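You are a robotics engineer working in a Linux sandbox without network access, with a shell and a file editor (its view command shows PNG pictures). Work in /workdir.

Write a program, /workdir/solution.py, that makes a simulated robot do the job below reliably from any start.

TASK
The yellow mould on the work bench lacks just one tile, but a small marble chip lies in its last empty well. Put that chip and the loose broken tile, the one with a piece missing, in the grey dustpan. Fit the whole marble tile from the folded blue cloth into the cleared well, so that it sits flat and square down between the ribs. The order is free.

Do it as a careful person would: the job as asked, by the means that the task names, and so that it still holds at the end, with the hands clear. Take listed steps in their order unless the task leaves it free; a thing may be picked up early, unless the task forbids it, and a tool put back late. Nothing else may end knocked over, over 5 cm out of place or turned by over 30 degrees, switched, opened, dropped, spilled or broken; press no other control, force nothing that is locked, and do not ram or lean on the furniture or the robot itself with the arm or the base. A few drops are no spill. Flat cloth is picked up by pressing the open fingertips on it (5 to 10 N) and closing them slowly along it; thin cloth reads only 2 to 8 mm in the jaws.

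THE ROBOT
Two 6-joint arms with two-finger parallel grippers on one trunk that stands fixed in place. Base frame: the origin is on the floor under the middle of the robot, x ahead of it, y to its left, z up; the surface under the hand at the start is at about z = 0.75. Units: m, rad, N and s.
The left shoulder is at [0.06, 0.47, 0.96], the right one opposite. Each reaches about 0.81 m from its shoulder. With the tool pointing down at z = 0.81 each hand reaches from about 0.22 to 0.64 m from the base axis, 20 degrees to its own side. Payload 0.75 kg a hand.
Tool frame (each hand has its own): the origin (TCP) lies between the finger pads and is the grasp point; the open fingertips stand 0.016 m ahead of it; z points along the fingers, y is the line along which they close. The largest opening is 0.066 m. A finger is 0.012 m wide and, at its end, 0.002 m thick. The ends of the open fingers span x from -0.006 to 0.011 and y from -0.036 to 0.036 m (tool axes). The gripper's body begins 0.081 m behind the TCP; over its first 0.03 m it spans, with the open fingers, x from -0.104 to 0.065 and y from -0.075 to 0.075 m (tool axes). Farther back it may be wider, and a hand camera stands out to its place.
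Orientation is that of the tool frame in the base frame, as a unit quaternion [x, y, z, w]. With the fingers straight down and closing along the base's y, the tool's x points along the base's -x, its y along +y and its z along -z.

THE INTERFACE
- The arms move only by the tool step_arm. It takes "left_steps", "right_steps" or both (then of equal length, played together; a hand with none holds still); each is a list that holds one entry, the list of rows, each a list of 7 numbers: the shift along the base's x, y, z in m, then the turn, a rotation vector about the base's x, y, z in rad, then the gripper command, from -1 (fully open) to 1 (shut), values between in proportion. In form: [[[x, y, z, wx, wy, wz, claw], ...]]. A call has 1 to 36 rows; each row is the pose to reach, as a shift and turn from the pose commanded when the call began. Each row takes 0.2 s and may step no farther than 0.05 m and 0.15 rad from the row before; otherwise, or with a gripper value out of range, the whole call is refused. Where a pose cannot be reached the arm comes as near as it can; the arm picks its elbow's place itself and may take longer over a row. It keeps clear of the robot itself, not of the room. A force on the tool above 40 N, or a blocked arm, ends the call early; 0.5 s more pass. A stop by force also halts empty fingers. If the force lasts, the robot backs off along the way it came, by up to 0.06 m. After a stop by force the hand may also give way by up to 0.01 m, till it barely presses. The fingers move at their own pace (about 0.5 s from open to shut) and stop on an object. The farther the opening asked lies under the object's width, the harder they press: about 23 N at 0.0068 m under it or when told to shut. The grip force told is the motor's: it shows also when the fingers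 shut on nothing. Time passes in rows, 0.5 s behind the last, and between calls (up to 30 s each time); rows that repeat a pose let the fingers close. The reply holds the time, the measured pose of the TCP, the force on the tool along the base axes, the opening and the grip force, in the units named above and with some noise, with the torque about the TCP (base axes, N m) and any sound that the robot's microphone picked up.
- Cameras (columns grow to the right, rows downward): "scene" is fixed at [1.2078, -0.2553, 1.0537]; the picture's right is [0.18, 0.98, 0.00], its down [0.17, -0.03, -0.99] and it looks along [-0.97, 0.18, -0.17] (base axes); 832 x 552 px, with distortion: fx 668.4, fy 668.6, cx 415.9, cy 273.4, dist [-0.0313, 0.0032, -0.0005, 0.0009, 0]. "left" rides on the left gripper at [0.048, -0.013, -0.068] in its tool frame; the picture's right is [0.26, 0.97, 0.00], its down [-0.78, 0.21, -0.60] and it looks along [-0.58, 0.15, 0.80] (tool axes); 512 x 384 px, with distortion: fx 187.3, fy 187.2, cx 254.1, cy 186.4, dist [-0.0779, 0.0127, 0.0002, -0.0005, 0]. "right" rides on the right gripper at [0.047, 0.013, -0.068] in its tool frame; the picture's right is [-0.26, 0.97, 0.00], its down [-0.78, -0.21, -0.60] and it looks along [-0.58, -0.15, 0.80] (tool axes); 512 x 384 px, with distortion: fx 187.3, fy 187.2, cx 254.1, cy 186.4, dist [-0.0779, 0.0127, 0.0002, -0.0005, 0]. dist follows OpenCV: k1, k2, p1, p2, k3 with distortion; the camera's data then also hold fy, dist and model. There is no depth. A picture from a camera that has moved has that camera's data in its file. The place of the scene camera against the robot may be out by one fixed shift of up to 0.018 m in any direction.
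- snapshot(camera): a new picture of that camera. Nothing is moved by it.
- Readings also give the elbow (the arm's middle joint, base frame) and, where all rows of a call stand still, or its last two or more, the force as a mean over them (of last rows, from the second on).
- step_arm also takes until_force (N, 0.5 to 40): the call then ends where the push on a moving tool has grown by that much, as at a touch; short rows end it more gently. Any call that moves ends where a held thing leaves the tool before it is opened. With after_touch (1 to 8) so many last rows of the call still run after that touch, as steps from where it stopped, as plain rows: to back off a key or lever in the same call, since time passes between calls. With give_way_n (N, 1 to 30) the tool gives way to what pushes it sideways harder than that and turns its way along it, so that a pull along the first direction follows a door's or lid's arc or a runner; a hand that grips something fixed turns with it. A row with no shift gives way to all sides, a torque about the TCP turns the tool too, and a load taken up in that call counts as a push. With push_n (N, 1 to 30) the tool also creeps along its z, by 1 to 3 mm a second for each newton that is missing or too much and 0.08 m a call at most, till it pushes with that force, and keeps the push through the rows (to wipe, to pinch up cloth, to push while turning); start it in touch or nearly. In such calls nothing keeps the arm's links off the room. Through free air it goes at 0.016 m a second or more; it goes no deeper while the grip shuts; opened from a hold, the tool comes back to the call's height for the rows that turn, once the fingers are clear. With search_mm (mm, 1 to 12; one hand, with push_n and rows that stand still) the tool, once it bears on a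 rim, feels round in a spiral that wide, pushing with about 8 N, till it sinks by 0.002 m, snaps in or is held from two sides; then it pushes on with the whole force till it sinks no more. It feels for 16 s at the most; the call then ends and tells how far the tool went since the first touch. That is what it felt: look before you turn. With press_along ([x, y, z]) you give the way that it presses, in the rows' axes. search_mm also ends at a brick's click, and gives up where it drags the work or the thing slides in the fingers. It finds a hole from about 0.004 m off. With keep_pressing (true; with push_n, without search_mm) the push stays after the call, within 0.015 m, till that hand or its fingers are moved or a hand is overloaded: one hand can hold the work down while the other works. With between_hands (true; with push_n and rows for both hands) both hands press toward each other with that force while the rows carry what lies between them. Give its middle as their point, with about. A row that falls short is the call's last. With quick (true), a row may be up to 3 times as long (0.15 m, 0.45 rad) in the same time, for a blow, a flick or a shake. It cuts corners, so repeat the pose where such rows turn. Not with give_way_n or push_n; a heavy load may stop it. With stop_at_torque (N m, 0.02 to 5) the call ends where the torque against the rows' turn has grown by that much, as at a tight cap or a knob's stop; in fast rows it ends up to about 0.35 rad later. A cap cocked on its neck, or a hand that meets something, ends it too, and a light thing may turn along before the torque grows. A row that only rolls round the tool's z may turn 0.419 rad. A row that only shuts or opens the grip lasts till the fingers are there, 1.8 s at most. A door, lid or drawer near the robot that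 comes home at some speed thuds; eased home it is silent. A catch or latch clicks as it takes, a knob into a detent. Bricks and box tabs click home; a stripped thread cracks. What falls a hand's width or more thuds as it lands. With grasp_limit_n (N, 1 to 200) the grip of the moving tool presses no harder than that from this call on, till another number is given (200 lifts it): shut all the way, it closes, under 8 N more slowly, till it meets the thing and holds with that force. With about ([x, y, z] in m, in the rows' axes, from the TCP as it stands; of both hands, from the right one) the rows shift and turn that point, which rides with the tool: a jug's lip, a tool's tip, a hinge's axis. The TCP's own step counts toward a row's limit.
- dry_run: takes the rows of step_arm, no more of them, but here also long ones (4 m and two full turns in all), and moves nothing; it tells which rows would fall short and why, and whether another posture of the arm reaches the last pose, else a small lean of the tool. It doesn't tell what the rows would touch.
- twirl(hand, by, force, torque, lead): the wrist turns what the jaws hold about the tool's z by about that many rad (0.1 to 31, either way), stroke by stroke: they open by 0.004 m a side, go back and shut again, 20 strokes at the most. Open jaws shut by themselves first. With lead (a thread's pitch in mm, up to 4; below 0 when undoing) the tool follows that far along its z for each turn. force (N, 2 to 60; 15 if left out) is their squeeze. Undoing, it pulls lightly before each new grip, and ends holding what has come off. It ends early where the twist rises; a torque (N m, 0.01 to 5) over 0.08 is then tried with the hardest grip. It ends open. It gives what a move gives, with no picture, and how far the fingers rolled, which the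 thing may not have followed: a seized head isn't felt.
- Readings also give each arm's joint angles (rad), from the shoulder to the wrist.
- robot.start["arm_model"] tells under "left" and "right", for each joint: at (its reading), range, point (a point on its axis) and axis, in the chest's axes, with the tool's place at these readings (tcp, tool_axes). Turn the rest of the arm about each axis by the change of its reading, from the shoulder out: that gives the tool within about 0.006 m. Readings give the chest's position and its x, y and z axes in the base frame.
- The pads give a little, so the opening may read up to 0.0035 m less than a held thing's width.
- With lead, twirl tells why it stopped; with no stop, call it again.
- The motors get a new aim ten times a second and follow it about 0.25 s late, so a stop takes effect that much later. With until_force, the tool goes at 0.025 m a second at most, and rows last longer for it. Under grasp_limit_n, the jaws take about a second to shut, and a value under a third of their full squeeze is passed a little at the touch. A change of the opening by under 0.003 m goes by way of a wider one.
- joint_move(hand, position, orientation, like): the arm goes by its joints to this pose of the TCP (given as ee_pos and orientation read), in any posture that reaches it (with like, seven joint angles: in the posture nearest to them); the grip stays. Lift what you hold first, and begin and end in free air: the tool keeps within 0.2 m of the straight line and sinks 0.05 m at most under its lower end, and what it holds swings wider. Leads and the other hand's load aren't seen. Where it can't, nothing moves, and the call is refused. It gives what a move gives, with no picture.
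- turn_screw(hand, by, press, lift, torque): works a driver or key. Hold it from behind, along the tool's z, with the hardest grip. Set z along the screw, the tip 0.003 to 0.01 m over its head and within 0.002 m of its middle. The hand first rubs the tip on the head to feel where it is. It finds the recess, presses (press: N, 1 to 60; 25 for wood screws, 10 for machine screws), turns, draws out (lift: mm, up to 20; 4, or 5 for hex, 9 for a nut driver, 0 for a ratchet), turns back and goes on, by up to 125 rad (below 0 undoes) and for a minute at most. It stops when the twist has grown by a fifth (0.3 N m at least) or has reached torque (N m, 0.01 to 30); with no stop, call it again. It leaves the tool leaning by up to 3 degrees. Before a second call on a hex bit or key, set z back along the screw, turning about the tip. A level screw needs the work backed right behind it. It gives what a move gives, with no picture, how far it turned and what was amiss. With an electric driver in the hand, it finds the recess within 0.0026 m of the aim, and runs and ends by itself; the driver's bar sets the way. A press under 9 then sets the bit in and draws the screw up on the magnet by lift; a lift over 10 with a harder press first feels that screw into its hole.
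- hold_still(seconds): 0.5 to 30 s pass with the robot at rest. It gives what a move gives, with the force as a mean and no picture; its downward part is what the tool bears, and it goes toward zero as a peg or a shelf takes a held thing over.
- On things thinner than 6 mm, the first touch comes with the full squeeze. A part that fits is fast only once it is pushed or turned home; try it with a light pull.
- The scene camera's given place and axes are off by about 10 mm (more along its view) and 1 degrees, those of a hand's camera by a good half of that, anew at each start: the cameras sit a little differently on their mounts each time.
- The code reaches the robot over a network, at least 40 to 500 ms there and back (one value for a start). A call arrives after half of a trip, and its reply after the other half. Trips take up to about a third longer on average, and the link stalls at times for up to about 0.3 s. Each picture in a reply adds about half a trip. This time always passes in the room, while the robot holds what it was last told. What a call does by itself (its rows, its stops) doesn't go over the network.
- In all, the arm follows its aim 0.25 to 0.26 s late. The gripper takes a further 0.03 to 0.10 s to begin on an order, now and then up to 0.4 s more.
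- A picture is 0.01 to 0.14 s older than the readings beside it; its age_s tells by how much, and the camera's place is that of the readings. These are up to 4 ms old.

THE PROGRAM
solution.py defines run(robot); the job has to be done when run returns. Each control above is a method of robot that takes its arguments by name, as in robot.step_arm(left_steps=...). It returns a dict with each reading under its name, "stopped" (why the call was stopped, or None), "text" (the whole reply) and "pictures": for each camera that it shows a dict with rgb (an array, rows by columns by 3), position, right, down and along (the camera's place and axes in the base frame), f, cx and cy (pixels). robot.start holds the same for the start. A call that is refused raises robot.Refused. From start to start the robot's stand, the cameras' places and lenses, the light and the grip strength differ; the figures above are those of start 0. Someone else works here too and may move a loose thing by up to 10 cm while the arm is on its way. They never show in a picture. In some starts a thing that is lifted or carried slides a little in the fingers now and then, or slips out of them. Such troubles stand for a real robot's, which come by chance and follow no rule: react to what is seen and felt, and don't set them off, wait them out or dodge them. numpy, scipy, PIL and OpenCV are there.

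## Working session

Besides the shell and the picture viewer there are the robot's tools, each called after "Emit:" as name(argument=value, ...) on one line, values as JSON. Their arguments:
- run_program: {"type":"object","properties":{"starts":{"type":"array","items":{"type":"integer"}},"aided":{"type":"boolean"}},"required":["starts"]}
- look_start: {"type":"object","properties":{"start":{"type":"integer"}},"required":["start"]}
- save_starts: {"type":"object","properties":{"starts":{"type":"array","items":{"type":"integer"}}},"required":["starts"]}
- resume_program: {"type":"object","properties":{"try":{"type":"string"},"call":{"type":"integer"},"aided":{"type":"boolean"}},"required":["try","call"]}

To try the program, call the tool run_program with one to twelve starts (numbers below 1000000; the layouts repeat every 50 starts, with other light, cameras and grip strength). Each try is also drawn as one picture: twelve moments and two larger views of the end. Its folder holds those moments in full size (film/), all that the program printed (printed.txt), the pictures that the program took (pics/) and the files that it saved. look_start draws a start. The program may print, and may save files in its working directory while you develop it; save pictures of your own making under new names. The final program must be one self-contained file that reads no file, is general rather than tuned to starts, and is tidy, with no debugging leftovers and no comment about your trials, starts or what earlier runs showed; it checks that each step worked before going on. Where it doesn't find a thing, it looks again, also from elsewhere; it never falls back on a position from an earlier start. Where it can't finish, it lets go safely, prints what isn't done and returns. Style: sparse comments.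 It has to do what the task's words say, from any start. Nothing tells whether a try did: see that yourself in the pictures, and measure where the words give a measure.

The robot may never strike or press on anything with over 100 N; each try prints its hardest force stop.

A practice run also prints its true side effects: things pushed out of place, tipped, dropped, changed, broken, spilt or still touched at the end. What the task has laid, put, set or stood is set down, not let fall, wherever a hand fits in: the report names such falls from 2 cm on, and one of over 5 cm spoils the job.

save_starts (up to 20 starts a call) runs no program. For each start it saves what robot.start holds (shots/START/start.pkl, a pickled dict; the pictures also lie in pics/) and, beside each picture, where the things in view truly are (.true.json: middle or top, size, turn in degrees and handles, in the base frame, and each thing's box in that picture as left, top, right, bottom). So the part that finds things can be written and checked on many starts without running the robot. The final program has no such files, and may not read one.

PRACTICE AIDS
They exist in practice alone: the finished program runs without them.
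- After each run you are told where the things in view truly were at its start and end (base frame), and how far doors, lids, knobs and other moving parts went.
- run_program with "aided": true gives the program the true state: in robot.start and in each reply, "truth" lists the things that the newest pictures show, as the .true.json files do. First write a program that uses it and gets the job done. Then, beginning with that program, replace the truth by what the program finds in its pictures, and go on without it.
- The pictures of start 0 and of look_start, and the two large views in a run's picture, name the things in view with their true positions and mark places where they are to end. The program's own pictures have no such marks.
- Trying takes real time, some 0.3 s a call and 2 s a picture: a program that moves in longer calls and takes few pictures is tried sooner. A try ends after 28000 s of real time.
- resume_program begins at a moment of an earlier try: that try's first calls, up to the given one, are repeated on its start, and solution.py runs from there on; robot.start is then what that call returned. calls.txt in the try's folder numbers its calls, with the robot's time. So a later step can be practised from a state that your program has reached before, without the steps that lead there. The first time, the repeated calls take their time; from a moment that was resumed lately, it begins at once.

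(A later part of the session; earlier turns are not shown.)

Emit:
run_program(starts=[100,101,102,103,104,105,106,107,108,109,110,111])

```text
start 100: the program ran to its end; ended at 178 s after 107 calls; force stops 0; side effects: none; picture: runs/031_start100/film.png
truly, at the start (base frame, m): broken tile middle [0.395, 0.125, 0.753], turned -90.0 degrees; dustpan top [0.52, 0.23, 0.755], turned 0.0 degrees; marble chip middle [0.427, -0.082, 0.755], turned -90.0 degrees; marble tile middle [0.45, -0.46, 0.773], turned -90.0 degrees; first row third well top [0.427, -0.082, 0.753], turned 90.0 degrees; marble tile middle [0.427, -0.184, 0.756], turned -90.0 degrees; marble tile middle [0.427, 0.071, 0.756], turned 180.0 degrees; marble tile middle [0.427, -0.133, 0.756], turned -90.0 degrees; marble tile middle [0.427, 0.02, 0.756], turned 90.0 degrees; marble tile middle [0.478, -0.184, 0.756], turned -90.0 degrees; marble tile middle [0.478, 0.071, 0.756], turned 90.0 degrees; marble tile middle [0.478, -0.133, 0.756], turned 180.0 degrees; marble tile middle [0.479, 0.02, 0.756], turned 90.0 degrees; marble tile middle [0.427, -0.031, 0.756], turned -90.0 degrees; marble tile middle [0.53, -0.184, 0.756], turned 180.0 degrees; marble tile middle [0.478, -0.082, 0.756], turned -90.0 degrees
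truly, at the end (base frame, m): broken tile middle [0.543, 0.246, 0.757], turned -116.0 degrees; dustpan top [0.52, 0.23, 0.755], turned 0.0 degrees; marble chip middle [0.525, 0.184, 0.756], turned -14.0 degrees; marble tile middle [0.427, -0.082, 0.756], turned -90.0 degrees; first row third well top [0.427, -0.082, 0.753], turned 90.0 degrees; folded cleaning cloth middle [0.45, -0.49, 0.76], turned -90.0 degrees; marble tile middle [0.427, -0.184, 0.756], turned -90.0 degrees; dustpan middle [0.482, 0.23, 0.782], turned 0.0 degrees; marble tile middle [0.478, -0.184, 0.756], turned -90.0 degrees; marble tile middle [0.427, -0.133, 0.756], turned -90.0 degrees; marble tile middle [0.53, -0.184, 0.756], turned 180.0 degrees; marble tile middle [0.478, -0.133, 0.756], turned 180.0 degrees; kitchen scale tare button middle [0.634, -0.355, 0.769], slid to -0.0 (shut 0.0, open 0.002); marble tile middle [0.529, -0.133, 0.756], turned -90.0 degrees; marble tile middle [0.58, -0.184, 0.756], turned 180.0 degrees; marble tile middle [0.427, 0.071, 0.756], turned 180.0 degrees
truly, parts that move: kitchen scale tare button slides from 0 (shut) to 2 (open) mm: -0 at the start, -0 to -0 on the way, -0 at the end

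start 101: the program ran to its end; ended at 200 s after 105 calls; force stops 0; side effects: none; picture: runs/031_start101/film.png
truly, at the start (base frame, m): broken tile middle [0.295, 0.225, 0.753], turned -90.0 degrees; dustpan top [0.42, 0.33, 0.755], turned 0.0 degrees; marble chip middle [0.327, 0.018, 0.755], turned -90.0 degrees; marble tile middle [0.35, -0.36, 0.773], turned -90.0 degrees; first row third well top [0.327, 0.018, 0.753], turned 90.0 degrees; marble tile middle [0.378, 0.171, 0.756], turned 90.0 degrees; marble tile middle [0.327, 0.171, 0.756], turned 180.0 degrees; marble tile middle [0.327, -0.084, 0.756], turned -90.0 degrees; marble tile middle [0.43, 0.171, 0.756], turned 0.0 degrees; marble tile middle [0.378, -0.084, 0.756], turned -90.0 degrees; marble tile middle [0.379, 0.12, 0.756], turned 90.0 degrees; marble tile middle [0.327, -0.033, 0.756], turned -90.0 degrees; marble tile middle [0.327, 0.12, 0.756], turned 90.0 degrees; marble tile middle [0.379, -0.033, 0.756], turned -180.0 degrees; dustpan middle [0.382, 0.33, 0.782], turned 0.0 degrees; marble tile middle [0.43, 0.12, 0.756], turned 180.0 degrees
truly, at the end (base frame, m): broken tile middle [0.439, 0.351, 0.757], turned -108.0 degrees; dustpan top [0.42, 0.33, 0.755], turned 0.0 degrees; marble chip middle [0.427, 0.282, 0.756], turned -13.0 degrees; marble tile middle [0.327, 0.018, 0.756], turned -90.0 degrees; first row third well top [0.327, 0.018, 0.753], turned 90.0 degrees; folded cleaning cloth middle [0.35, -0.391, 0.76], turned -90.0 degrees; dustpan middle [0.382, 0.33, 0.782], turned 0.0 degrees; marble tile middle [0.327, 0.171, 0.756], turned -180.0 degrees; marble tile middle [0.378, 0.171, 0.756], turned 90.0 degrees; marble tile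 middle [0.43, 0.171, 0.756], turned 0.0 degrees; kitchen scale tare button middle [0.534, -0.255, 0.769], slid to -0.0 (shut 0.0, open 0.002); marble tile middle [0.48, 0.171, 0.756], turned -180.0 degrees; marble tile middle [0.327, 0.12, 0.756], turned 90.0 degrees; marble tile middle [0.379, 0.12, 0.756], turned 90.0 degrees; marble tile middle [0.43, 0.12, 0.756], turned -180.0 degrees; mosaic sample board middle [0.595, -0.405, 0.756], turned -90.0 degrees
truly, parts that move: kitchen scale tare button slides from 0 (shut) to 2 (open) mm: -0 at the start, -0 to -0 on the way, -0 at the end

start 102: the program ran to its end; ended at 202 s after 115 calls; force stops 0; side effects: none; picture: runs/031_start102/film.png
truly, at the start (base frame, m): broken tile middle [0.295, 0.175, 0.753], turned -90.0 degrees; dustpan top [0.42, 0.28, 0.755], turned 0.0 degrees; marble chip middle [0.327, -0.032, 0.755], turned -90.0 degrees; marble tile middle [0.35, -0.41, 0.773], turned -90.0 degrees; first row third well top [0.327, -0.032, 0.753], turned 90.0 degrees; marble tile middle [0.327, 0.121, 0.756], turned 180.0 degrees; marble tile middle [0.327, -0.134, 0.756], turned -90.0 degrees; marble tile middle [0.327, 0.07, 0.756], turned 90.0 degrees; marble tile middle [0.327, -0.083, 0.756], turned -90.0 degrees; marble tile middle [0.378, 0.121, 0.756], turned 90.0 degrees; marble tile middle [0.327, 0.019, 0.756], turned -90.0 degrees; marble tile middle [0.378, -0.134, 0.756], turned -90.0 degrees; marble tile middle [0.379, 0.07, 0.756], turned 90.0 degrees; marble tile middle [0.379, -0.083, 0.756], turned -180.0 degrees; marble tile middle [0.378, -0.032, 0.756], turned -90.0 degrees; marble tile middle [0.378, 0.019, 0.756], turned 180.0 degrees
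truly, at the end (base frame, m): broken tile middle [0.439, 0.293, 0.757], turned -115.0 degrees; dustpan top [0.419, 0.277, 0.755], turned 0.0 degrees; marble chip middle [0.428, 0.226, 0.756], turned -23.0 degrees; marble tile middle [0.328, -0.032, 0.756], turned -90.0 degrees; first row third well top [0.328, -0.032, 0.753], turned 90.0 degrees; folded cleaning cloth middle [0.35, -0.438, 0.76], turned -90.0 degrees; dustpan middle [0.381, 0.277, 0.782], turned 0.0 degrees; kitchen scale tare button middle [0.534, -0.305, 0.769], slid to -0.0 (shut 0.0, open 0.002); marble tile middle [0.328, -0.134, 0.756], turned -90.0 degrees; marble tile middle [0.379, -0.134, 0.756], turned -90.0 degrees; marble tile middle [0.43, -0.134, 0.756], turned 180.0 degrees; marble tile middle [0.327, 0.121, 0.756], turned 180.0 degrees; marble tile middle [0.378, 0.121, 0.756], turned 90.0 degrees; marble tile middle [0.43, 0.121, 0.756], turned 0.0 degrees; marble tile middle [0.481, -0.134, 0.756], turned 180.0 degrees; marble tile middle [0.328, -0.083, 0.756], turned -90.0 degrees
truly, parts that move: kitchen scale tare button slides from 0 (shut) to 2 (open) mm: -0 at the start, -0 to -0 on the way, -0 at the end

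start 103: the program ran to its end; ended at 194 s after 122 calls; force stops 0; side effects: none; picture: runs/031_start103/film.png
truly, at the start (base frame, m): broken tile middle [0.395, 0.175, 0.753], turned -90.0 degrees; dustpan top [0.52, 0.28, 0.755], turned 0.0 degrees; marble chip middle [0.427, -0.032, 0.755], turned -90.0 degrees; marble tile middle [0.45, -0.41, 0.773], turned -90.0 degrees; first row third well top [0.427, -0.032, 0.753], turned 90.0 degrees; marble tile middle [0.427, -0.134, 0.756], turned -90.0 degrees; marble tile middle [0.478, -0.134, 0.756], turned -90.0 degrees; marble tile middle [0.427, -0.083, 0.756], turned -90.0 degrees; marble tile middle [0.479, -0.083, 0.756], turned 180.0 degrees; marble tile middle [0.53, -0.134, 0.756], turned 180.0 degrees; marble tile middle [0.529, -0.083, 0.756], turned -90.0 degrees; marble tile middle [0.478, -0.032, 0.756], turned -90.0 degrees; marble tile middle [0.58, -0.134, 0.756], turned 180.0 degrees; marble tile middle [0.428, 0.019, 0.756], turned -90.0 degrees; marble tile middle [0.529, -0.032, 0.756], turned -90.0 degrees; marble tile middle [0.427, 0.07, 0.756], turned 90.0 degrees
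truly, at the end (base frame, m): broken tile middle [0.54, 0.299, 0.757], turned -109.0 degrees; dustpan top [0.519, 0.278, 0.755], turned 0.0 degrees; marble chip middle [0.525, 0.231, 0.756], turned -12.0 degrees; marble tile middle [0.428, -0.031, 0.756], turned -90.0 degrees; first row third well top [0.428, -0.031, 0.753], turned 90.0 degrees; folded cleaning cloth middle [0.45, -0.44, 0.76], turned -90.0 degrees; dustpan middle [0.481, 0.278, 0.782], turned 0.0 degrees; marble tile middle [0.427, -0.133, 0.756], turned -90.0 degrees; marble tile middle [0.428, 0.122, 0.756], turned 180.0 degrees; marble tile middle [0.478, -0.133, 0.756], turned -90.0 degrees; marble tile middle [0.479, 0.122, 0.756], turned 90.0 degrees; marble tile middle [0.427, -0.082, 0.756], turned -90.0 degrees; kitchen scale tare button middle [0.634, -0.305, 0.769], slid to -0.0 (shut 0.0, open 0.002); marble tile middle [0.529, -0.133, 0.756], turned 180.0 degrees; marble tile middle [0.428, 0.071, 0.756], turned 90.0 degrees; marble tile middle [0.478, -0.082, 0.756], turned 180.0 degrees
truly, parts that move: kitchen scale tare button slides from 0 (shut) to 2 (open) mm: -0 at the start, -0 to -0 on the way, -0 at the end

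start 104: the program ran to its end; ended at 286 s after 150 calls; force stops 0; side effects: none; picture: runs/031_start104/film.png
truly, at the start (base frame, m): broken tile middle [0.345, 0.125, 0.753], turned -90.0 degrees; dustpan top [0.47, 0.23, 0.755], turned 0.0 degrees; marble chip middle [0.377, -0.082, 0.755], turned -90.0 degrees; marble tile middle [0.4, -0.46, 0.773], turned -90.0 degrees; first row third well top [0.377, -0.082, 0.753], turned 90.0 degrees; marble tile middle [0.377, 0.071, 0.756], turned 180.0 degrees; marble tile middle [0.377, 0.02, 0.756], turned 90.0 degrees; marble tile middle [0.428, 0.071, 0.756], turned 90.0 degrees; marble tile middle [0.429, 0.02, 0.756], turned 90.0 degrees; marble tile middle [0.377, -0.031, 0.756], turned -90.0 degrees; marble tile middle [0.48, 0.071, 0.756], turned 0.0 degrees; marble tile middle [0.428, -0.031, 0.756], turned 180.0 degrees; marble tile middle [0.48, 0.02, 0.756], turned 180.0 degrees; marble tile middle [0.48, -0.031, 0.756], turned 0.0 degrees; marble tile middle [0.428, -0.082, 0.756], turned -90.0 degrees; marble tile middle [0.53, 0.071, 0.756], turned 180.0 degrees
truly, at the end (base frame, m): broken tile middle [0.492, 0.243, 0.757], turned -119.0 degrees; dustpan top [0.47, 0.23, 0.755], turned 0.0 degrees; marble chip middle [0.475, 0.179, 0.756], turned -11.0 degrees; marble tile middle [0.378, -0.082, 0.756], turned -90.0 degrees; first row third well top [0.377, -0.082, 0.753], turned 90.0 degrees; folded cleaning cloth middle [0.4, -0.491, 0.76], turned -90.0 degrees; dustpan middle [0.432, 0.23, 0.782], turned 0.0 degrees; marble tile middle [0.377, -0.184, 0.756], turned -90.0 degrees; marble tile middle [0.428, -0.184, 0.756], turned -90.0 degrees; marble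 tile middle [0.48, -0.184, 0.756], turned 180.0 degrees; kitchen scale tare button middle [0.584, -0.355, 0.769], slid to -0.0 (shut 0.0, open 0.002); marble tile middle [0.377, -0.133, 0.756], turned -90.0 degrees; marble tile middle [0.428, -0.133, 0.756], turned 180.0 degrees; marble tile middle [0.53, -0.184, 0.756], turned 180.0 degrees; marble tile middle [0.479, -0.133, 0.756], turned -90.0 degrees; marble tile middle [0.377, 0.071, 0.756], turned 180.0 degrees
truly, parts that move: kitchen scale tare button slides from 0 (shut) to 2 (open) mm: -0 at the start, -0 to -0 on the way, -0 at the end
tile: the right arm stopped: stopped in row 14 (right hand): the held thing left the tool; the commanded pose is now the measured one
tile: the tile is no longer where it was
tile: the right arm stopped: stopped in row 13 (right hand): the held thing left the tool; the commanded pose is now the measured one

start 105: the program ran to its end; ended at 189 s after 107 calls; force stops 0; side effects: none; picture: runs/031_start105/film.png
truly, at the start (base frame, m): broken tile middle [0.345, 0.175, 0.753], turned -90.0 degrees; dustpan top [0.47, 0.28, 0.755], turned 0.0 degrees; marble chip middle [0.377, -0.032, 0.755], turned -90.0 degrees; marble tile middle [0.4, -0.41, 0.773], turned -90.0 degrees; first row third well top [0.377, -0.032, 0.753], turned 90.0 degrees; marble tile middle [0.377, 0.121, 0.756], turned 180.0 degrees; marble tile middle [0.428, 0.121, 0.756], turned 90.0 degrees; marble tile middle [0.377, 0.07, 0.756], turned 90.0 degrees; marble tile middle [0.429, 0.07, 0.756], turned 90.0 degrees; marble tile middle [0.48, 0.121, 0.756], turned 0.0 degrees; marble tile middle [0.48, 0.07, 0.756], turned 180.0 degrees; marble tile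 middle [0.378, 0.019, 0.756], turned -90.0 degrees; marble tile middle [0.428, 0.019, 0.756], turned 180.0 degrees; marble tile middle [0.53, 0.121, 0.756], turned 180.0 degrees; marble tile middle [0.48, 0.019, 0.756], turned 0.0 degrees; marble tile middle [0.531, 0.07, 0.756], turned -90.0 degrees
truly, at the end (base frame, m): broken tile middle [0.492, 0.295, 0.757], turned -109.0 degrees; dustpan top [0.47, 0.28, 0.755], turned 0.0 degrees; marble chip middle [0.483, 0.229, 0.756], turned -12.0 degrees; marble tile middle [0.378, -0.032, 0.756], turned -90.0 degrees; first row third well top [0.378, -0.032, 0.753], turned 90.0 degrees; folded cleaning cloth middle [0.4, -0.44, 0.76], turned -90.0 degrees; dustpan middle [0.432, 0.28, 0.782], turned 0.0 degrees; marble tile middle [0.377, -0.134, 0.756], turned -90.0 degrees; kitchen scale tare button middle [0.584, -0.305, 0.769], slid to -0.0 (shut 0.0, open 0.002); marble tile middle [0.377, 0.121, 0.756], turned 180.0 degrees; marble tile middle [0.428, -0.134, 0.756], turned -90.0 degrees; marble tile middle [0.428, 0.121, 0.756], turned 90.0 degrees; marble tile middle [0.48, -0.134, 0.756], turned 180.0 degrees; marble tile middle [0.377, -0.083, 0.756], turned -90.0 degrees; marble tile middle [0.48, 0.121, 0.756], turned 0.0 degrees; marble tile middle [0.429, -0.083, 0.756], turned 180.0 degrees
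truly, parts that move: kitchen scale tare button slides from 0 (shut) to 2 (open) mm: -0 at the start, -0 to -0 on the way, -0 at the end

start 106: the program ran to its end; ended at 208 s after 107 calls; force stops 0; side effects: none; picture: runs/031_start106/film.png
truly, at the start (base frame, m): broken tile middle [0.395, 0.125, 0.753], turned -90.0 degrees; dustpan top [0.52, 0.23, 0.755], turned 0.0 degrees; marble chip middle [0.427, -0.082, 0.755], turned -90.0 degrees; marble tile middle [0.45, -0.46, 0.773], turned -90.0 degrees; first row third well top [0.427, -0.082, 0.753], turned 90.0 degrees; marble tile middle [0.427, 0.071, 0.756], turned 180.0 degrees; marble tile middle [0.427, 0.02, 0.756], turned 90.0 degrees; marble tile middle [0.478, 0.071, 0.756], turned 90.0 degrees; marble tile middle [0.427, -0.031, 0.756], turned -90.0 degrees; marble tile middle [0.479, 0.02, 0.756], turned 90.0 degrees; marble tile middle [0.427, -0.184, 0.756], turned -90.0 degrees; marble tile middle [0.427, -0.133, 0.756], turned -90.0 degrees; marble tile middle [0.53, 0.071, 0.756], turned 0.0 degrees; marble tile middle [0.478, -0.031, 0.756], turned 180.0 degrees; marble tile middle [0.478, -0.184, 0.756], turned -90.0 degrees; marble tile middle [0.53, 0.02, 0.756], turned 180.0 degrees
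truly, at the end (base frame, m): broken tile middle [0.543, 0.248, 0.757], turned -115.0 degrees; dustpan top [0.52, 0.23, 0.755], turned 0.0 degrees; marble chip middle [0.523, 0.184, 0.756], turned -14.0 degrees; marble tile middle [0.427, -0.083, 0.756], turned -90.0 degrees; first row third well top [0.427, -0.082, 0.753], turned 90.0 degrees; folded cleaning cloth middle [0.45, -0.49, 0.76], turned -90.0 degrees; marble tile middle [0.427, -0.184, 0.756], turned -90.0 degrees; dustpan middle [0.482, 0.23, 0.782], turned 0.0 degrees; marble tile middle [0.478, -0.184, 0.756], turned -90.0 degrees; marble tile middle [0.427, -0.133, 0.756], turned -90.0 degrees; marble tile middle [0.53, -0.184, 0.756], turned 180.0 degrees; marble tile middle [0.478, -0.133, 0.756], turned 180.0 degrees; kitchen scale tare button middle [0.634, -0.355, 0.769], slid to -0.0 (shut 0.0, open 0.002); marble tile middle [0.529, -0.133, 0.756], turned -90.0 degrees; marble tile middle [0.427, 0.071, 0.756], turned 180.0 degrees; marble tile middle [0.58, -0.184, 0.756], turned 180.0 degrees
truly, parts that move: kitchen scale tare button slides from 0 (shut) to 2 (open) mm: -0 at the start, -0 to -0 on the way, -0 at the end

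start 107: the program ran to its end; ended at 207 s after 119 calls; force stops 0; side effects: none; picture: runs/031_start107/film.png
truly, at the start (base frame, m): broken tile middle [0.295, 0.225, 0.753], turned -90.0 degrees; dustpan top [0.42, 0.33, 0.755], turned 0.0 degrees; marble chip middle [0.327, 0.018, 0.755], turned -90.0 degrees; marble tile middle [0.35, -0.36, 0.773], turned -90.0 degrees; first row third well top [0.327, 0.018, 0.753], turned 90.0 degrees; marble tile middle [0.378, 0.171, 0.756], turned 90.0 degrees; marble tile middle [0.327, 0.171, 0.756], turned 180.0 degrees; marble tile middle [0.43, 0.171, 0.756], turned 0.0 degrees; marble tile middle [0.379, 0.12, 0.756], turned 90.0 degrees; marble tile middle [0.327, 0.12, 0.756], turned 90.0 degrees; marble tile middle [0.43, 0.12, 0.756], turned 180.0 degrees; marble tile middle [0.48, 0.171, 0.756], turned 180.0 degrees; marble tile middle [0.378, 0.069, 0.756], turned 180.0 degrees; dustpan middle [0.382, 0.33, 0.782], turned 0.0 degrees; marble tile middle [0.481, 0.12, 0.756], turned -90.0 degrees; marble tile middle [0.327, 0.069, 0.756], turned -90.0 degrees
truly, at the end (base frame, m): broken tile middle [0.441, 0.348, 0.757], turned -107.0 degrees; dustpan top [0.42, 0.33, 0.755], turned 0.0 degrees; marble chip middle [0.432, 0.281, 0.756], turned -11.0 degrees; marble tile middle [0.328, 0.018, 0.756], turned -90.0 degrees; first row third well top [0.328, 0.018, 0.753], turned 90.0 degrees; folded cleaning cloth middle [0.35, -0.391, 0.76], turned -90.0 degrees; dustpan middle [0.382, 0.33, 0.782], turned 0.0 degrees; marble tile middle [0.327, 0.171, 0.756], turned -180.0 degrees; marble tile middle [0.378, 0.171, 0.756], turned 90.0 degrees; kitchen scale tare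 button middle [0.534, -0.255, 0.769], slid to -0.0 (shut 0.0, open 0.002); marble tile middle [0.43, 0.171, 0.756], turned 0.0 degrees; marble tile middle [0.327, 0.12, 0.756], turned 90.0 degrees; marble tile middle [0.48, 0.171, 0.756], turned -180.0 degrees; marble tile middle [0.379, 0.12, 0.756], turned 90.0 degrees; marble tile middle [0.43, 0.12, 0.756], turned -180.0 degrees; mosaic sample board middle [0.595, -0.405, 0.756], turned -90.0 degrees
truly, parts that move: kitchen scale tare button slides from 0 (shut) to 2 (open) mm: -0 at the start, -0 to -0 on the way, -0 at the end
tile: the right arm stopped: stopped in row 3 (right hand): the held thing left the tool; the commanded pose is now the measured one

start 108: the program ran to its end; ended at 214 s after 136 calls; force stops 0; side effects: none; picture: runs/031_start108/film.png
truly, at the start (base frame, m): broken tile middle [0.295, 0.175, 0.753], turned -90.0 degrees; dustpan top [0.42, 0.28, 0.755], turned 0.0 degrees; marble chip middle [0.327, -0.032, 0.755], turned -90.0 degrees; marble tile middle [0.35, -0.41, 0.773], turned -90.0 degrees; first row third well top [0.327, -0.032, 0.753], turned 90.0 degrees; marble tile middle [0.327, 0.121, 0.756], turned 180.0 degrees; marble tile middle [0.378, 0.121, 0.756], turned 90.0 degrees; marble tile middle [0.327, -0.134, 0.756], turned -90.0 degrees; marble tile middle [0.327, -0.083, 0.756], turned -90.0 degrees; marble tile middle [0.327, 0.07, 0.756], turned 90.0 degrees; marble tile middle [0.378, -0.134, 0.756], turned -90.0 degrees; marble tile middle [0.379, -0.083, 0.756], turned -180.0 degrees; marble tile middle [0.379, 0.07, 0.756], turned 90.0 degrees; marble tile middle [0.43, 0.121, 0.756], turned 0.0 degrees; marble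 tile middle [0.378, -0.032, 0.756], turned -90.0 degrees; marble tile middle [0.327, 0.019, 0.756], turned -90.0 degrees
truly, at the end (base frame, m): broken tile middle [0.439, 0.296, 0.757], turned -113.0 degrees; dustpan top [0.42, 0.281, 0.755], turned 0.0 degrees; marble chip middle [0.43, 0.232, 0.756], turned -22.0 degrees; marble tile middle [0.328, -0.028, 0.756], turned -91.0 degrees; first row third well top [0.328, -0.028, 0.753], turned 89.0 degrees; folded cleaning cloth middle [0.35, -0.442, 0.76], turned -90.0 degrees; dustpan middle [0.382, 0.281, 0.782], turned 0.0 degrees; kitchen scale tare button middle [0.534, -0.305, 0.769], slid to -0.0 (shut 0.0, open 0.002); marble tile middle [0.327, -0.13, 0.756], turned -91.0 degrees; marble tile middle [0.378, -0.131, 0.756], turned -91.0 degrees; marble tile middle [0.329, 0.125, 0.756], turned 179.0 degrees; marble tile middle [0.429, -0.131, 0.756], turned 179.0 degrees; marble tile middle [0.38, 0.124, 0.756], turned 89.0 degrees; marble tile middle [0.431, 0.124, 0.756], turned -1.0 degrees; marble tile middle [0.48, -0.132, 0.756], turned 179.0 degrees; marble tile middle [0.327, -0.079, 0.756], turned -91.0 degrees
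truly, parts that move: kitchen scale tare button slides from 0 (shut) to 2 (open) mm: -0 at the start, -0 to -0 on the way, -0 at the end
tile: the right arm stopped: stopped in row 5 (right hand): the held thing left the tool; the commanded pose is now the measured one

start 109: the program ran to its end; ended at 279 s after 150 calls; force stops 0; side effects: none; picture: runs/031_start109/film.png
truly, at the start (base frame, m): broken tile middle [0.395, 0.175, 0.753], turned -90.0 degrees; dustpan top [0.52, 0.28, 0.755], turned 0.0 degrees; marble chip middle [0.427, -0.032, 0.755], turned -90.0 degrees; marble tile middle [0.45, -0.41, 0.773], turned -90.0 degrees; first row third well top [0.427, -0.032, 0.753], turned 90.0 degrees; marble tile middle [0.427, 0.121, 0.756], turned 180.0 degrees; marble tile middle [0.427, 0.07, 0.756], turned 90.0 degrees; marble tile middle [0.427, -0.134, 0.756], turned -90.0 degrees; marble tile middle [0.427, -0.083, 0.756], turned -90.0 degrees; marble tile middle [0.478, 0.121, 0.756], turned 90.0 degrees; marble tile middle [0.427, 0.019, 0.756], turned -90.0 degrees; marble tile middle [0.479, 0.07, 0.756], turned 90.0 degrees; marble tile middle [0.478, -0.134, 0.756], turned -90.0 degrees; marble tile middle [0.479, -0.083, 0.756], turned -180.0 degrees; marble tile middle [0.478, 0.019, 0.756], turned 180.0 degrees; marble tile middle [0.53, 0.121, 0.756], turned 0.0 degrees
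truly, at the end (base frame, m): broken tile middle [0.542, 0.3, 0.757], turned -109.0 degrees; dustpan top [0.52, 0.28, 0.755], turned 0.0 degrees; marble chip middle [0.529, 0.23, 0.756], turned -9.0 degrees; marble tile middle [0.428, -0.033, 0.756], turned 90.0 degrees; first row third well top [0.427, -0.032, 0.753], turned 90.0 degrees; folded cleaning cloth middle [0.45, -0.441, 0.76], turned -90.0 degrees; dustpan middle [0.482, 0.28, 0.782], turned 0.0 degrees; marble tile middle [0.427, -0.134, 0.756], turned -90.0 degrees; marble tile middle [0.427, 0.121, 0.756], turned 180.0 degrees; marble tile middle [0.478, -0.134, 0.756], turned -90.0 degrees; marble tile middle [0.478, 0.121, 0.756], turned 90.0 degrees; marble tile middle [0.427, -0.083, 0.756], turned -90.0 degrees; kitchen scale tare button middle [0.634, -0.305, 0.769], slid to -0.0 (shut 0.0, open 0.002); marble tile middle [0.53, -0.134, 0.756], turned 180.0 degrees; marble tile middle [0.427, 0.07, 0.756], turned 90.0 degrees; marble tile middle [0.529, 0.121, 0.756], turned 0.0 degrees
truly, parts that move: kitchen scale tare button slides from 0 (shut) to 2 (open) mm: -0 at the start, -0 to -0 on the way, -0 at the end
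tile: the right arm stopped: stopped in row 32 (right hand): the held thing left the tool; the commanded pose is now the measured one
tile: the tile is no longer where it was

start 110: the program ran to its end; ended at 205 s after 105 calls; force stops 0; side effects: none; picture: runs/031_start110/film.png
truly, at the start (base frame, m): broken tile middle [0.345, 0.125, 0.753], turned -90.0 degrees; dustpan top [0.47, 0.23, 0.755], turned 0.0 degrees; marble chip middle [0.377, -0.082, 0.755], turned -90.0 degrees; marble tile middle [0.4, -0.46, 0.773], turned -90.0 degrees; first row third well top [0.377, -0.082, 0.753], turned 90.0 degrees; marble tile middle [0.377, 0.071, 0.756], turned 180.0 degrees; marble tile middle [0.377, 0.02, 0.756], turned 90.0 degrees; marble tile middle [0.428, 0.071, 0.756], turned 90.0 degrees; marble tile middle [0.377, -0.133, 0.756], turned -90.0 degrees; marble tile middle [0.429, 0.02, 0.756], turned 90.0 degrees; marble tile middle [0.377, -0.184, 0.756], turned -90.0 degrees; marble tile middle [0.377, -0.031, 0.756], turned -90.0 degrees; marble tile middle [0.48, 0.071, 0.756], turned 0.0 degrees; marble tile middle [0.428, -0.133, 0.756], turned 180.0 degrees; marble tile middle [0.428, -0.184, 0.756], turned -90.0 degrees; marble tile middle [0.428, -0.031, 0.756], turned 180.0 degrees
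truly, at the end (base frame, m): broken tile middle [0.487, 0.244, 0.757], turned -117.0 degrees; dustpan top [0.468, 0.226, 0.755], turned 0.0 degrees; marble chip middle [0.475, 0.179, 0.756], turned -19.0 degrees; marble tile middle [0.377, -0.083, 0.756], turned -90.0 degrees; first row third well top [0.377, -0.083, 0.753], turned 90.0 degrees; folded cleaning cloth middle [0.4, -0.49, 0.76], turned -90.0 degrees; marble tile middle [0.377, -0.184, 0.756], turned -90.0 degrees; dustpan middle [0.431, 0.226, 0.782], turned 0.0 degrees; marble tile middle [0.428, -0.184, 0.756], turned -90.0 degrees; marble tile middle [0.48, -0.184, 0.756], turned 180.0 degrees; marble tile middle [0.377, -0.133, 0.756], turned -90.0 degrees; kitchen scale tare button middle [0.584, -0.355, 0.769], slid to -0.0 (shut 0.0, open 0.002); marble tile middle [0.428, -0.133, 0.756], turned -180.0 degrees; marble tile middle [0.53, -0.184, 0.756], turned 180.0 degrees; marble tile middle [0.479, -0.133, 0.756], turned -90.0 degrees; marble tile middle [0.428, -0.082, 0.756], turned -90.0 degrees
truly, parts that move: kitchen scale tare button slides from 0 (shut) to 2 (open) mm: -0 at the start, -0 to -0 on the way, -0 at the end

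start 111: the program ran to its end; ended at 250 s after 118 calls; force stops 0; side effects: none; picture: runs/031_start111/film.png
truly, at the start (base frame, m): broken tile middle [0.345, 0.175, 0.753], turned -90.0 degrees; dustpan top [0.47, 0.28, 0.755], turned 0.0 degrees; marble chip middle [0.377, -0.032, 0.755], turned -90.0 degrees; marble tile middle [0.4, -0.41, 0.773], turned -90.0 degrees; first row third well top [0.377, -0.032, 0.753], turned 90.0 degrees; marble tile middle [0.377, 0.121, 0.756], turned 180.0 degrees; marble tile middle [0.377, 0.07, 0.756], turned 90.0 degrees; marble tile middle [0.428, 0.121, 0.756], turned 90.0 degrees; marble tile middle [0.429, 0.07, 0.756], turned 90.0 degrees; marble tile middle [0.378, 0.019, 0.756], turned -90.0 degrees; marble tile middle [0.48, 0.121, 0.756], turned 0.0 degrees; marble tile middle [0.377, -0.134, 0.756], turned -90.0 degrees; marble tile middle [0.428, 0.019, 0.756], turned 180.0 degrees; marble tile middle [0.377, -0.083, 0.756], turned -90.0 degrees; marble tile middle [0.48, 0.07, 0.756], turned 180.0 degrees; dustpan middle [0.432, 0.28, 0.782], turned 0.0 degrees
truly, at the end (base frame, m): broken tile middle [0.489, 0.298, 0.757], turned -110.0 degrees; dustpan top [0.47, 0.28, 0.755], turned 0.0 degrees; marble chip middle [0.482, 0.228, 0.756], turned -17.0 degrees; marble tile middle [0.378, -0.032, 0.756], turned -90.0 degrees; first row third well top [0.378, -0.032, 0.753], turned 90.0 degrees; folded cleaning cloth middle [0.4, -0.44, 0.76], turned -90.0 degrees; dustpan middle [0.432, 0.28, 0.782], turned 0.0 degrees; marble tile middle [0.378, -0.134, 0.756], turned -90.0 degrees; marble tile middle [0.429, -0.134, 0.756], turned -90.0 degrees; kitchen scale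 tare button middle [0.584, -0.305, 0.769], slid to -0.0 (shut 0.0, open 0.002); marble tile middle [0.378, 0.121, 0.756], turned 180.0 degrees; marble tile middle [0.429, 0.121, 0.756], turned 90.0 degrees; marble tile middle [0.48, -0.134, 0.756], turned 180.0 degrees; marble tile middle [0.378, -0.083, 0.756], turned -90.0 degrees; marble tile middle [0.48, 0.121, 0.756], turned 0.0 degrees; marble tile middle [0.429, -0.083, 0.756], turned 180.0 degrees
truly, parts that move: kitchen scale tare button slides from 0 (shut) to 2 (open) mm: -0 at the start, -0 to -0 on the way, -0 at the end
```

View /workdir/runs/031_start109/film.png

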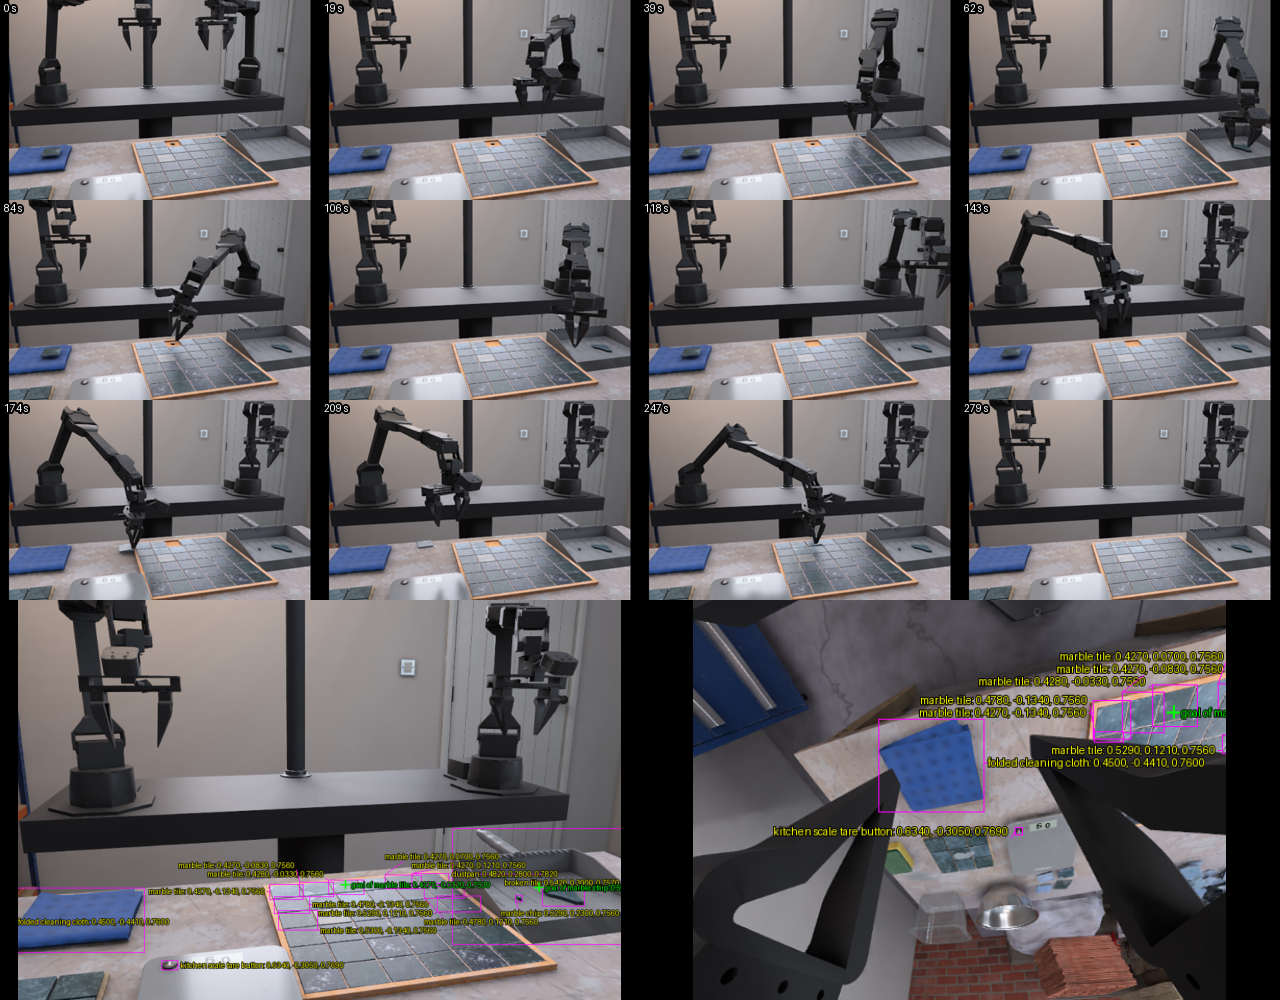

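View /workdir/runs/031_start108/film.png

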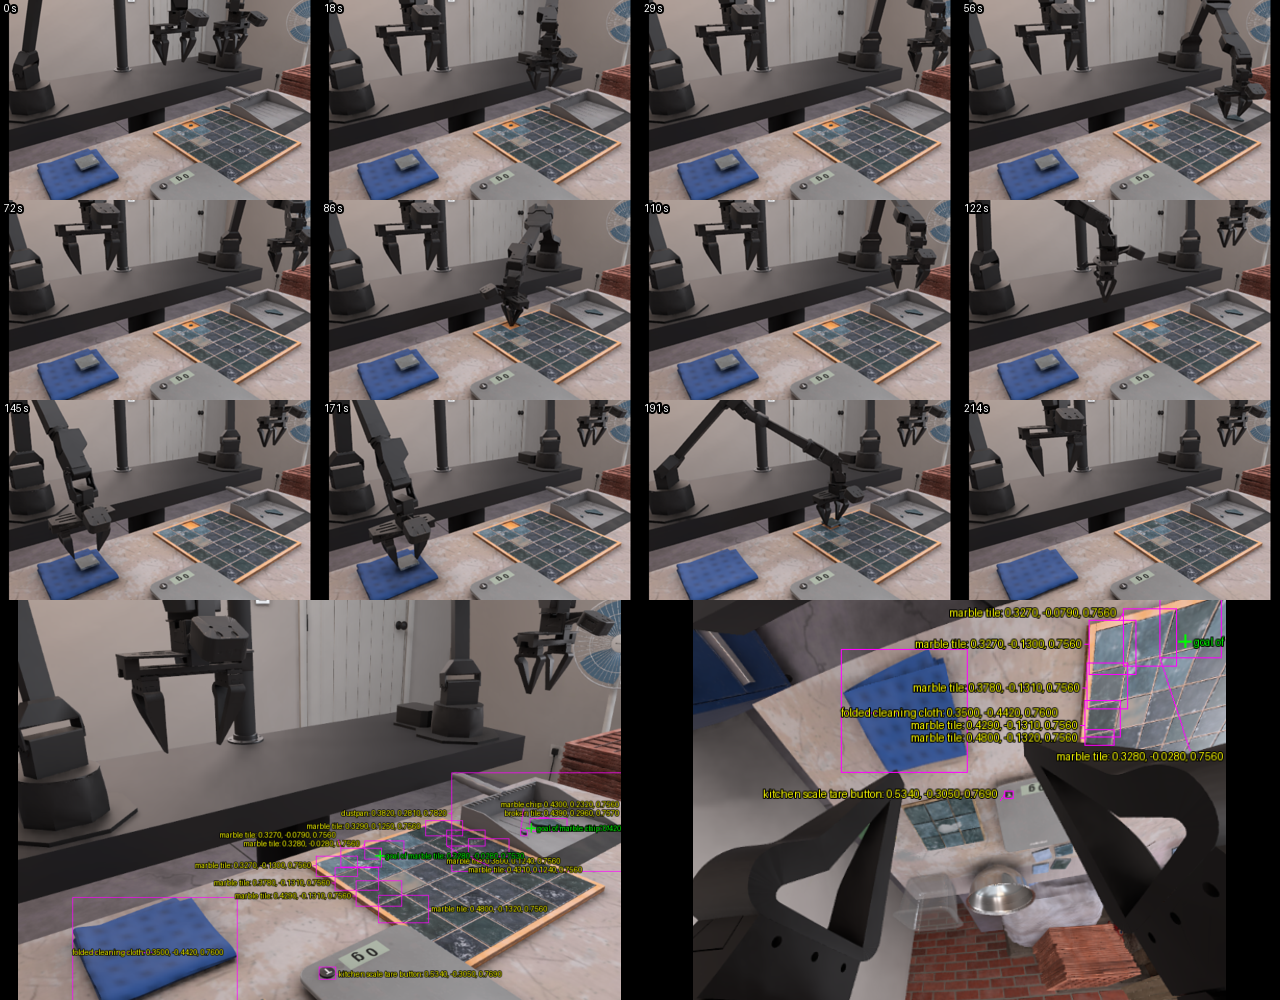

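```bash
cd /workdir && for s in 100 101 102 103 104 105 106 107 108 109 110 111; do echo "== $s"; cat runs/031_start$s/printed.txt; done; ls runs/031_start109 runs/031_start109/film; ls runs/031_start109/pics | grep png | tr '\n' ' '
```

```text
== 100
== 101
== 102
== 103
== 104
tile: the right arm stopped: stopped in row 14 (right hand): the held thing left the tool; the commanded pose is now the measured one
tile: the tile is no longer where it was
tile: the right arm stopped: stopped in row 13 (right hand): the held thing left the tool; the commanded pose is now the measured one
== 105
== 106
== 107
tile: the right arm stopped: stopped in row 3 (right hand): the held thing left the tool; the commanded pose is now the measured one
== 108
tile: the right arm stopped: stopped in row 5 (right hand): the held thing left the tool; the commanded pose is now the measured one
== 109
tile: the right arm stopped: stopped in row 32 (right hand): the held thing left the tool; the commanded pose is now the measured one
tile: the tile is no longer where it was
== 110
== 111
runs/031_start109:
calls.txt
film
film.png
pics
printed.txt
solution.py

runs/031_start109/film:
00_0s.png
01_19s.png
02_39s.png
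03_62s.png
04_84s.png
05_106s.png
06_118s.png
07_143s.png
08_174s.png
09_209s.png
10_247s.png
11_279s.png
000_left.png 000_right.png 000_scene.png 006_left.png 008_left.png 011_left.png 013_left.png 016_left.png 018_left.png 021_left.png 024_left.png 026_left.png 029_left.png 041_left.png 049_left.png 051_left.png 054_left.png 056_left.png 059_left.png 061_left.png 063_left.png 075_left.png 082_left.png 085_left.png 089_right.png 091_right.png 094_right.png 096_right.png 098_right.png 101_right.png 103_right.png 105_right.png 108_right.png 110_right.png 112_right.png 127_right.png 129_right.png 131_right.png 135_right.png 137_right.png 140_right.png 142_right.png 144_right.png 155_right.png 157_right.png 169_right.png 171_right.png 174_right.png 179_right.png 
```

```bash
cd /workdir && cat > /tmp/sheet.py <<'EOF'
import sys, glob, cv2, numpy as np
run, out = sys.argv[1], sys.argv[2]
tiles = []
for d in sorted(glob.glob(f"runs/{run}_start*")):
    f = sorted(glob.glob(d + "/pics/*_right.png"))[-1]
    im = cv2.imread(f)[20:300, 76:436]
    im = cv2.resize(im, None, fx=1.3, fy=1.3, interpolation=cv2.INTER_CUBIC)
    cv2.putText(im, d.split("start")[1], (5, 22), cv2.FONT_HERSHEY_SIMPLEX, 0.7, (0, 255, 255), 2)
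    tiles.append(im)
while len(tiles) % 4:
    tiles.append(np.zeros_like(tiles[0]))
cv2.imwrite(out, np.vstack([np.hstack(tiles[i:i + 4]) for i in range(0, len(tiles), 4)]))
EOF
python3 /tmp/sheet.py 031 /workdir/sheet_031.png
python3 - <<'EOF'
import cv2, numpy as np
ims=[cv2.imread(f"/workdir/runs/031_start109/pics/{n}_right.png") for n in ("108","112","127","140","155","157","169","174","179")]
cv2.imwrite("/workdir/sheet_109.png", np.vstack([np.hstack(ims[i:i+3]) for i in (0,3,6)]))
EOF
```

```text
(no output)
```

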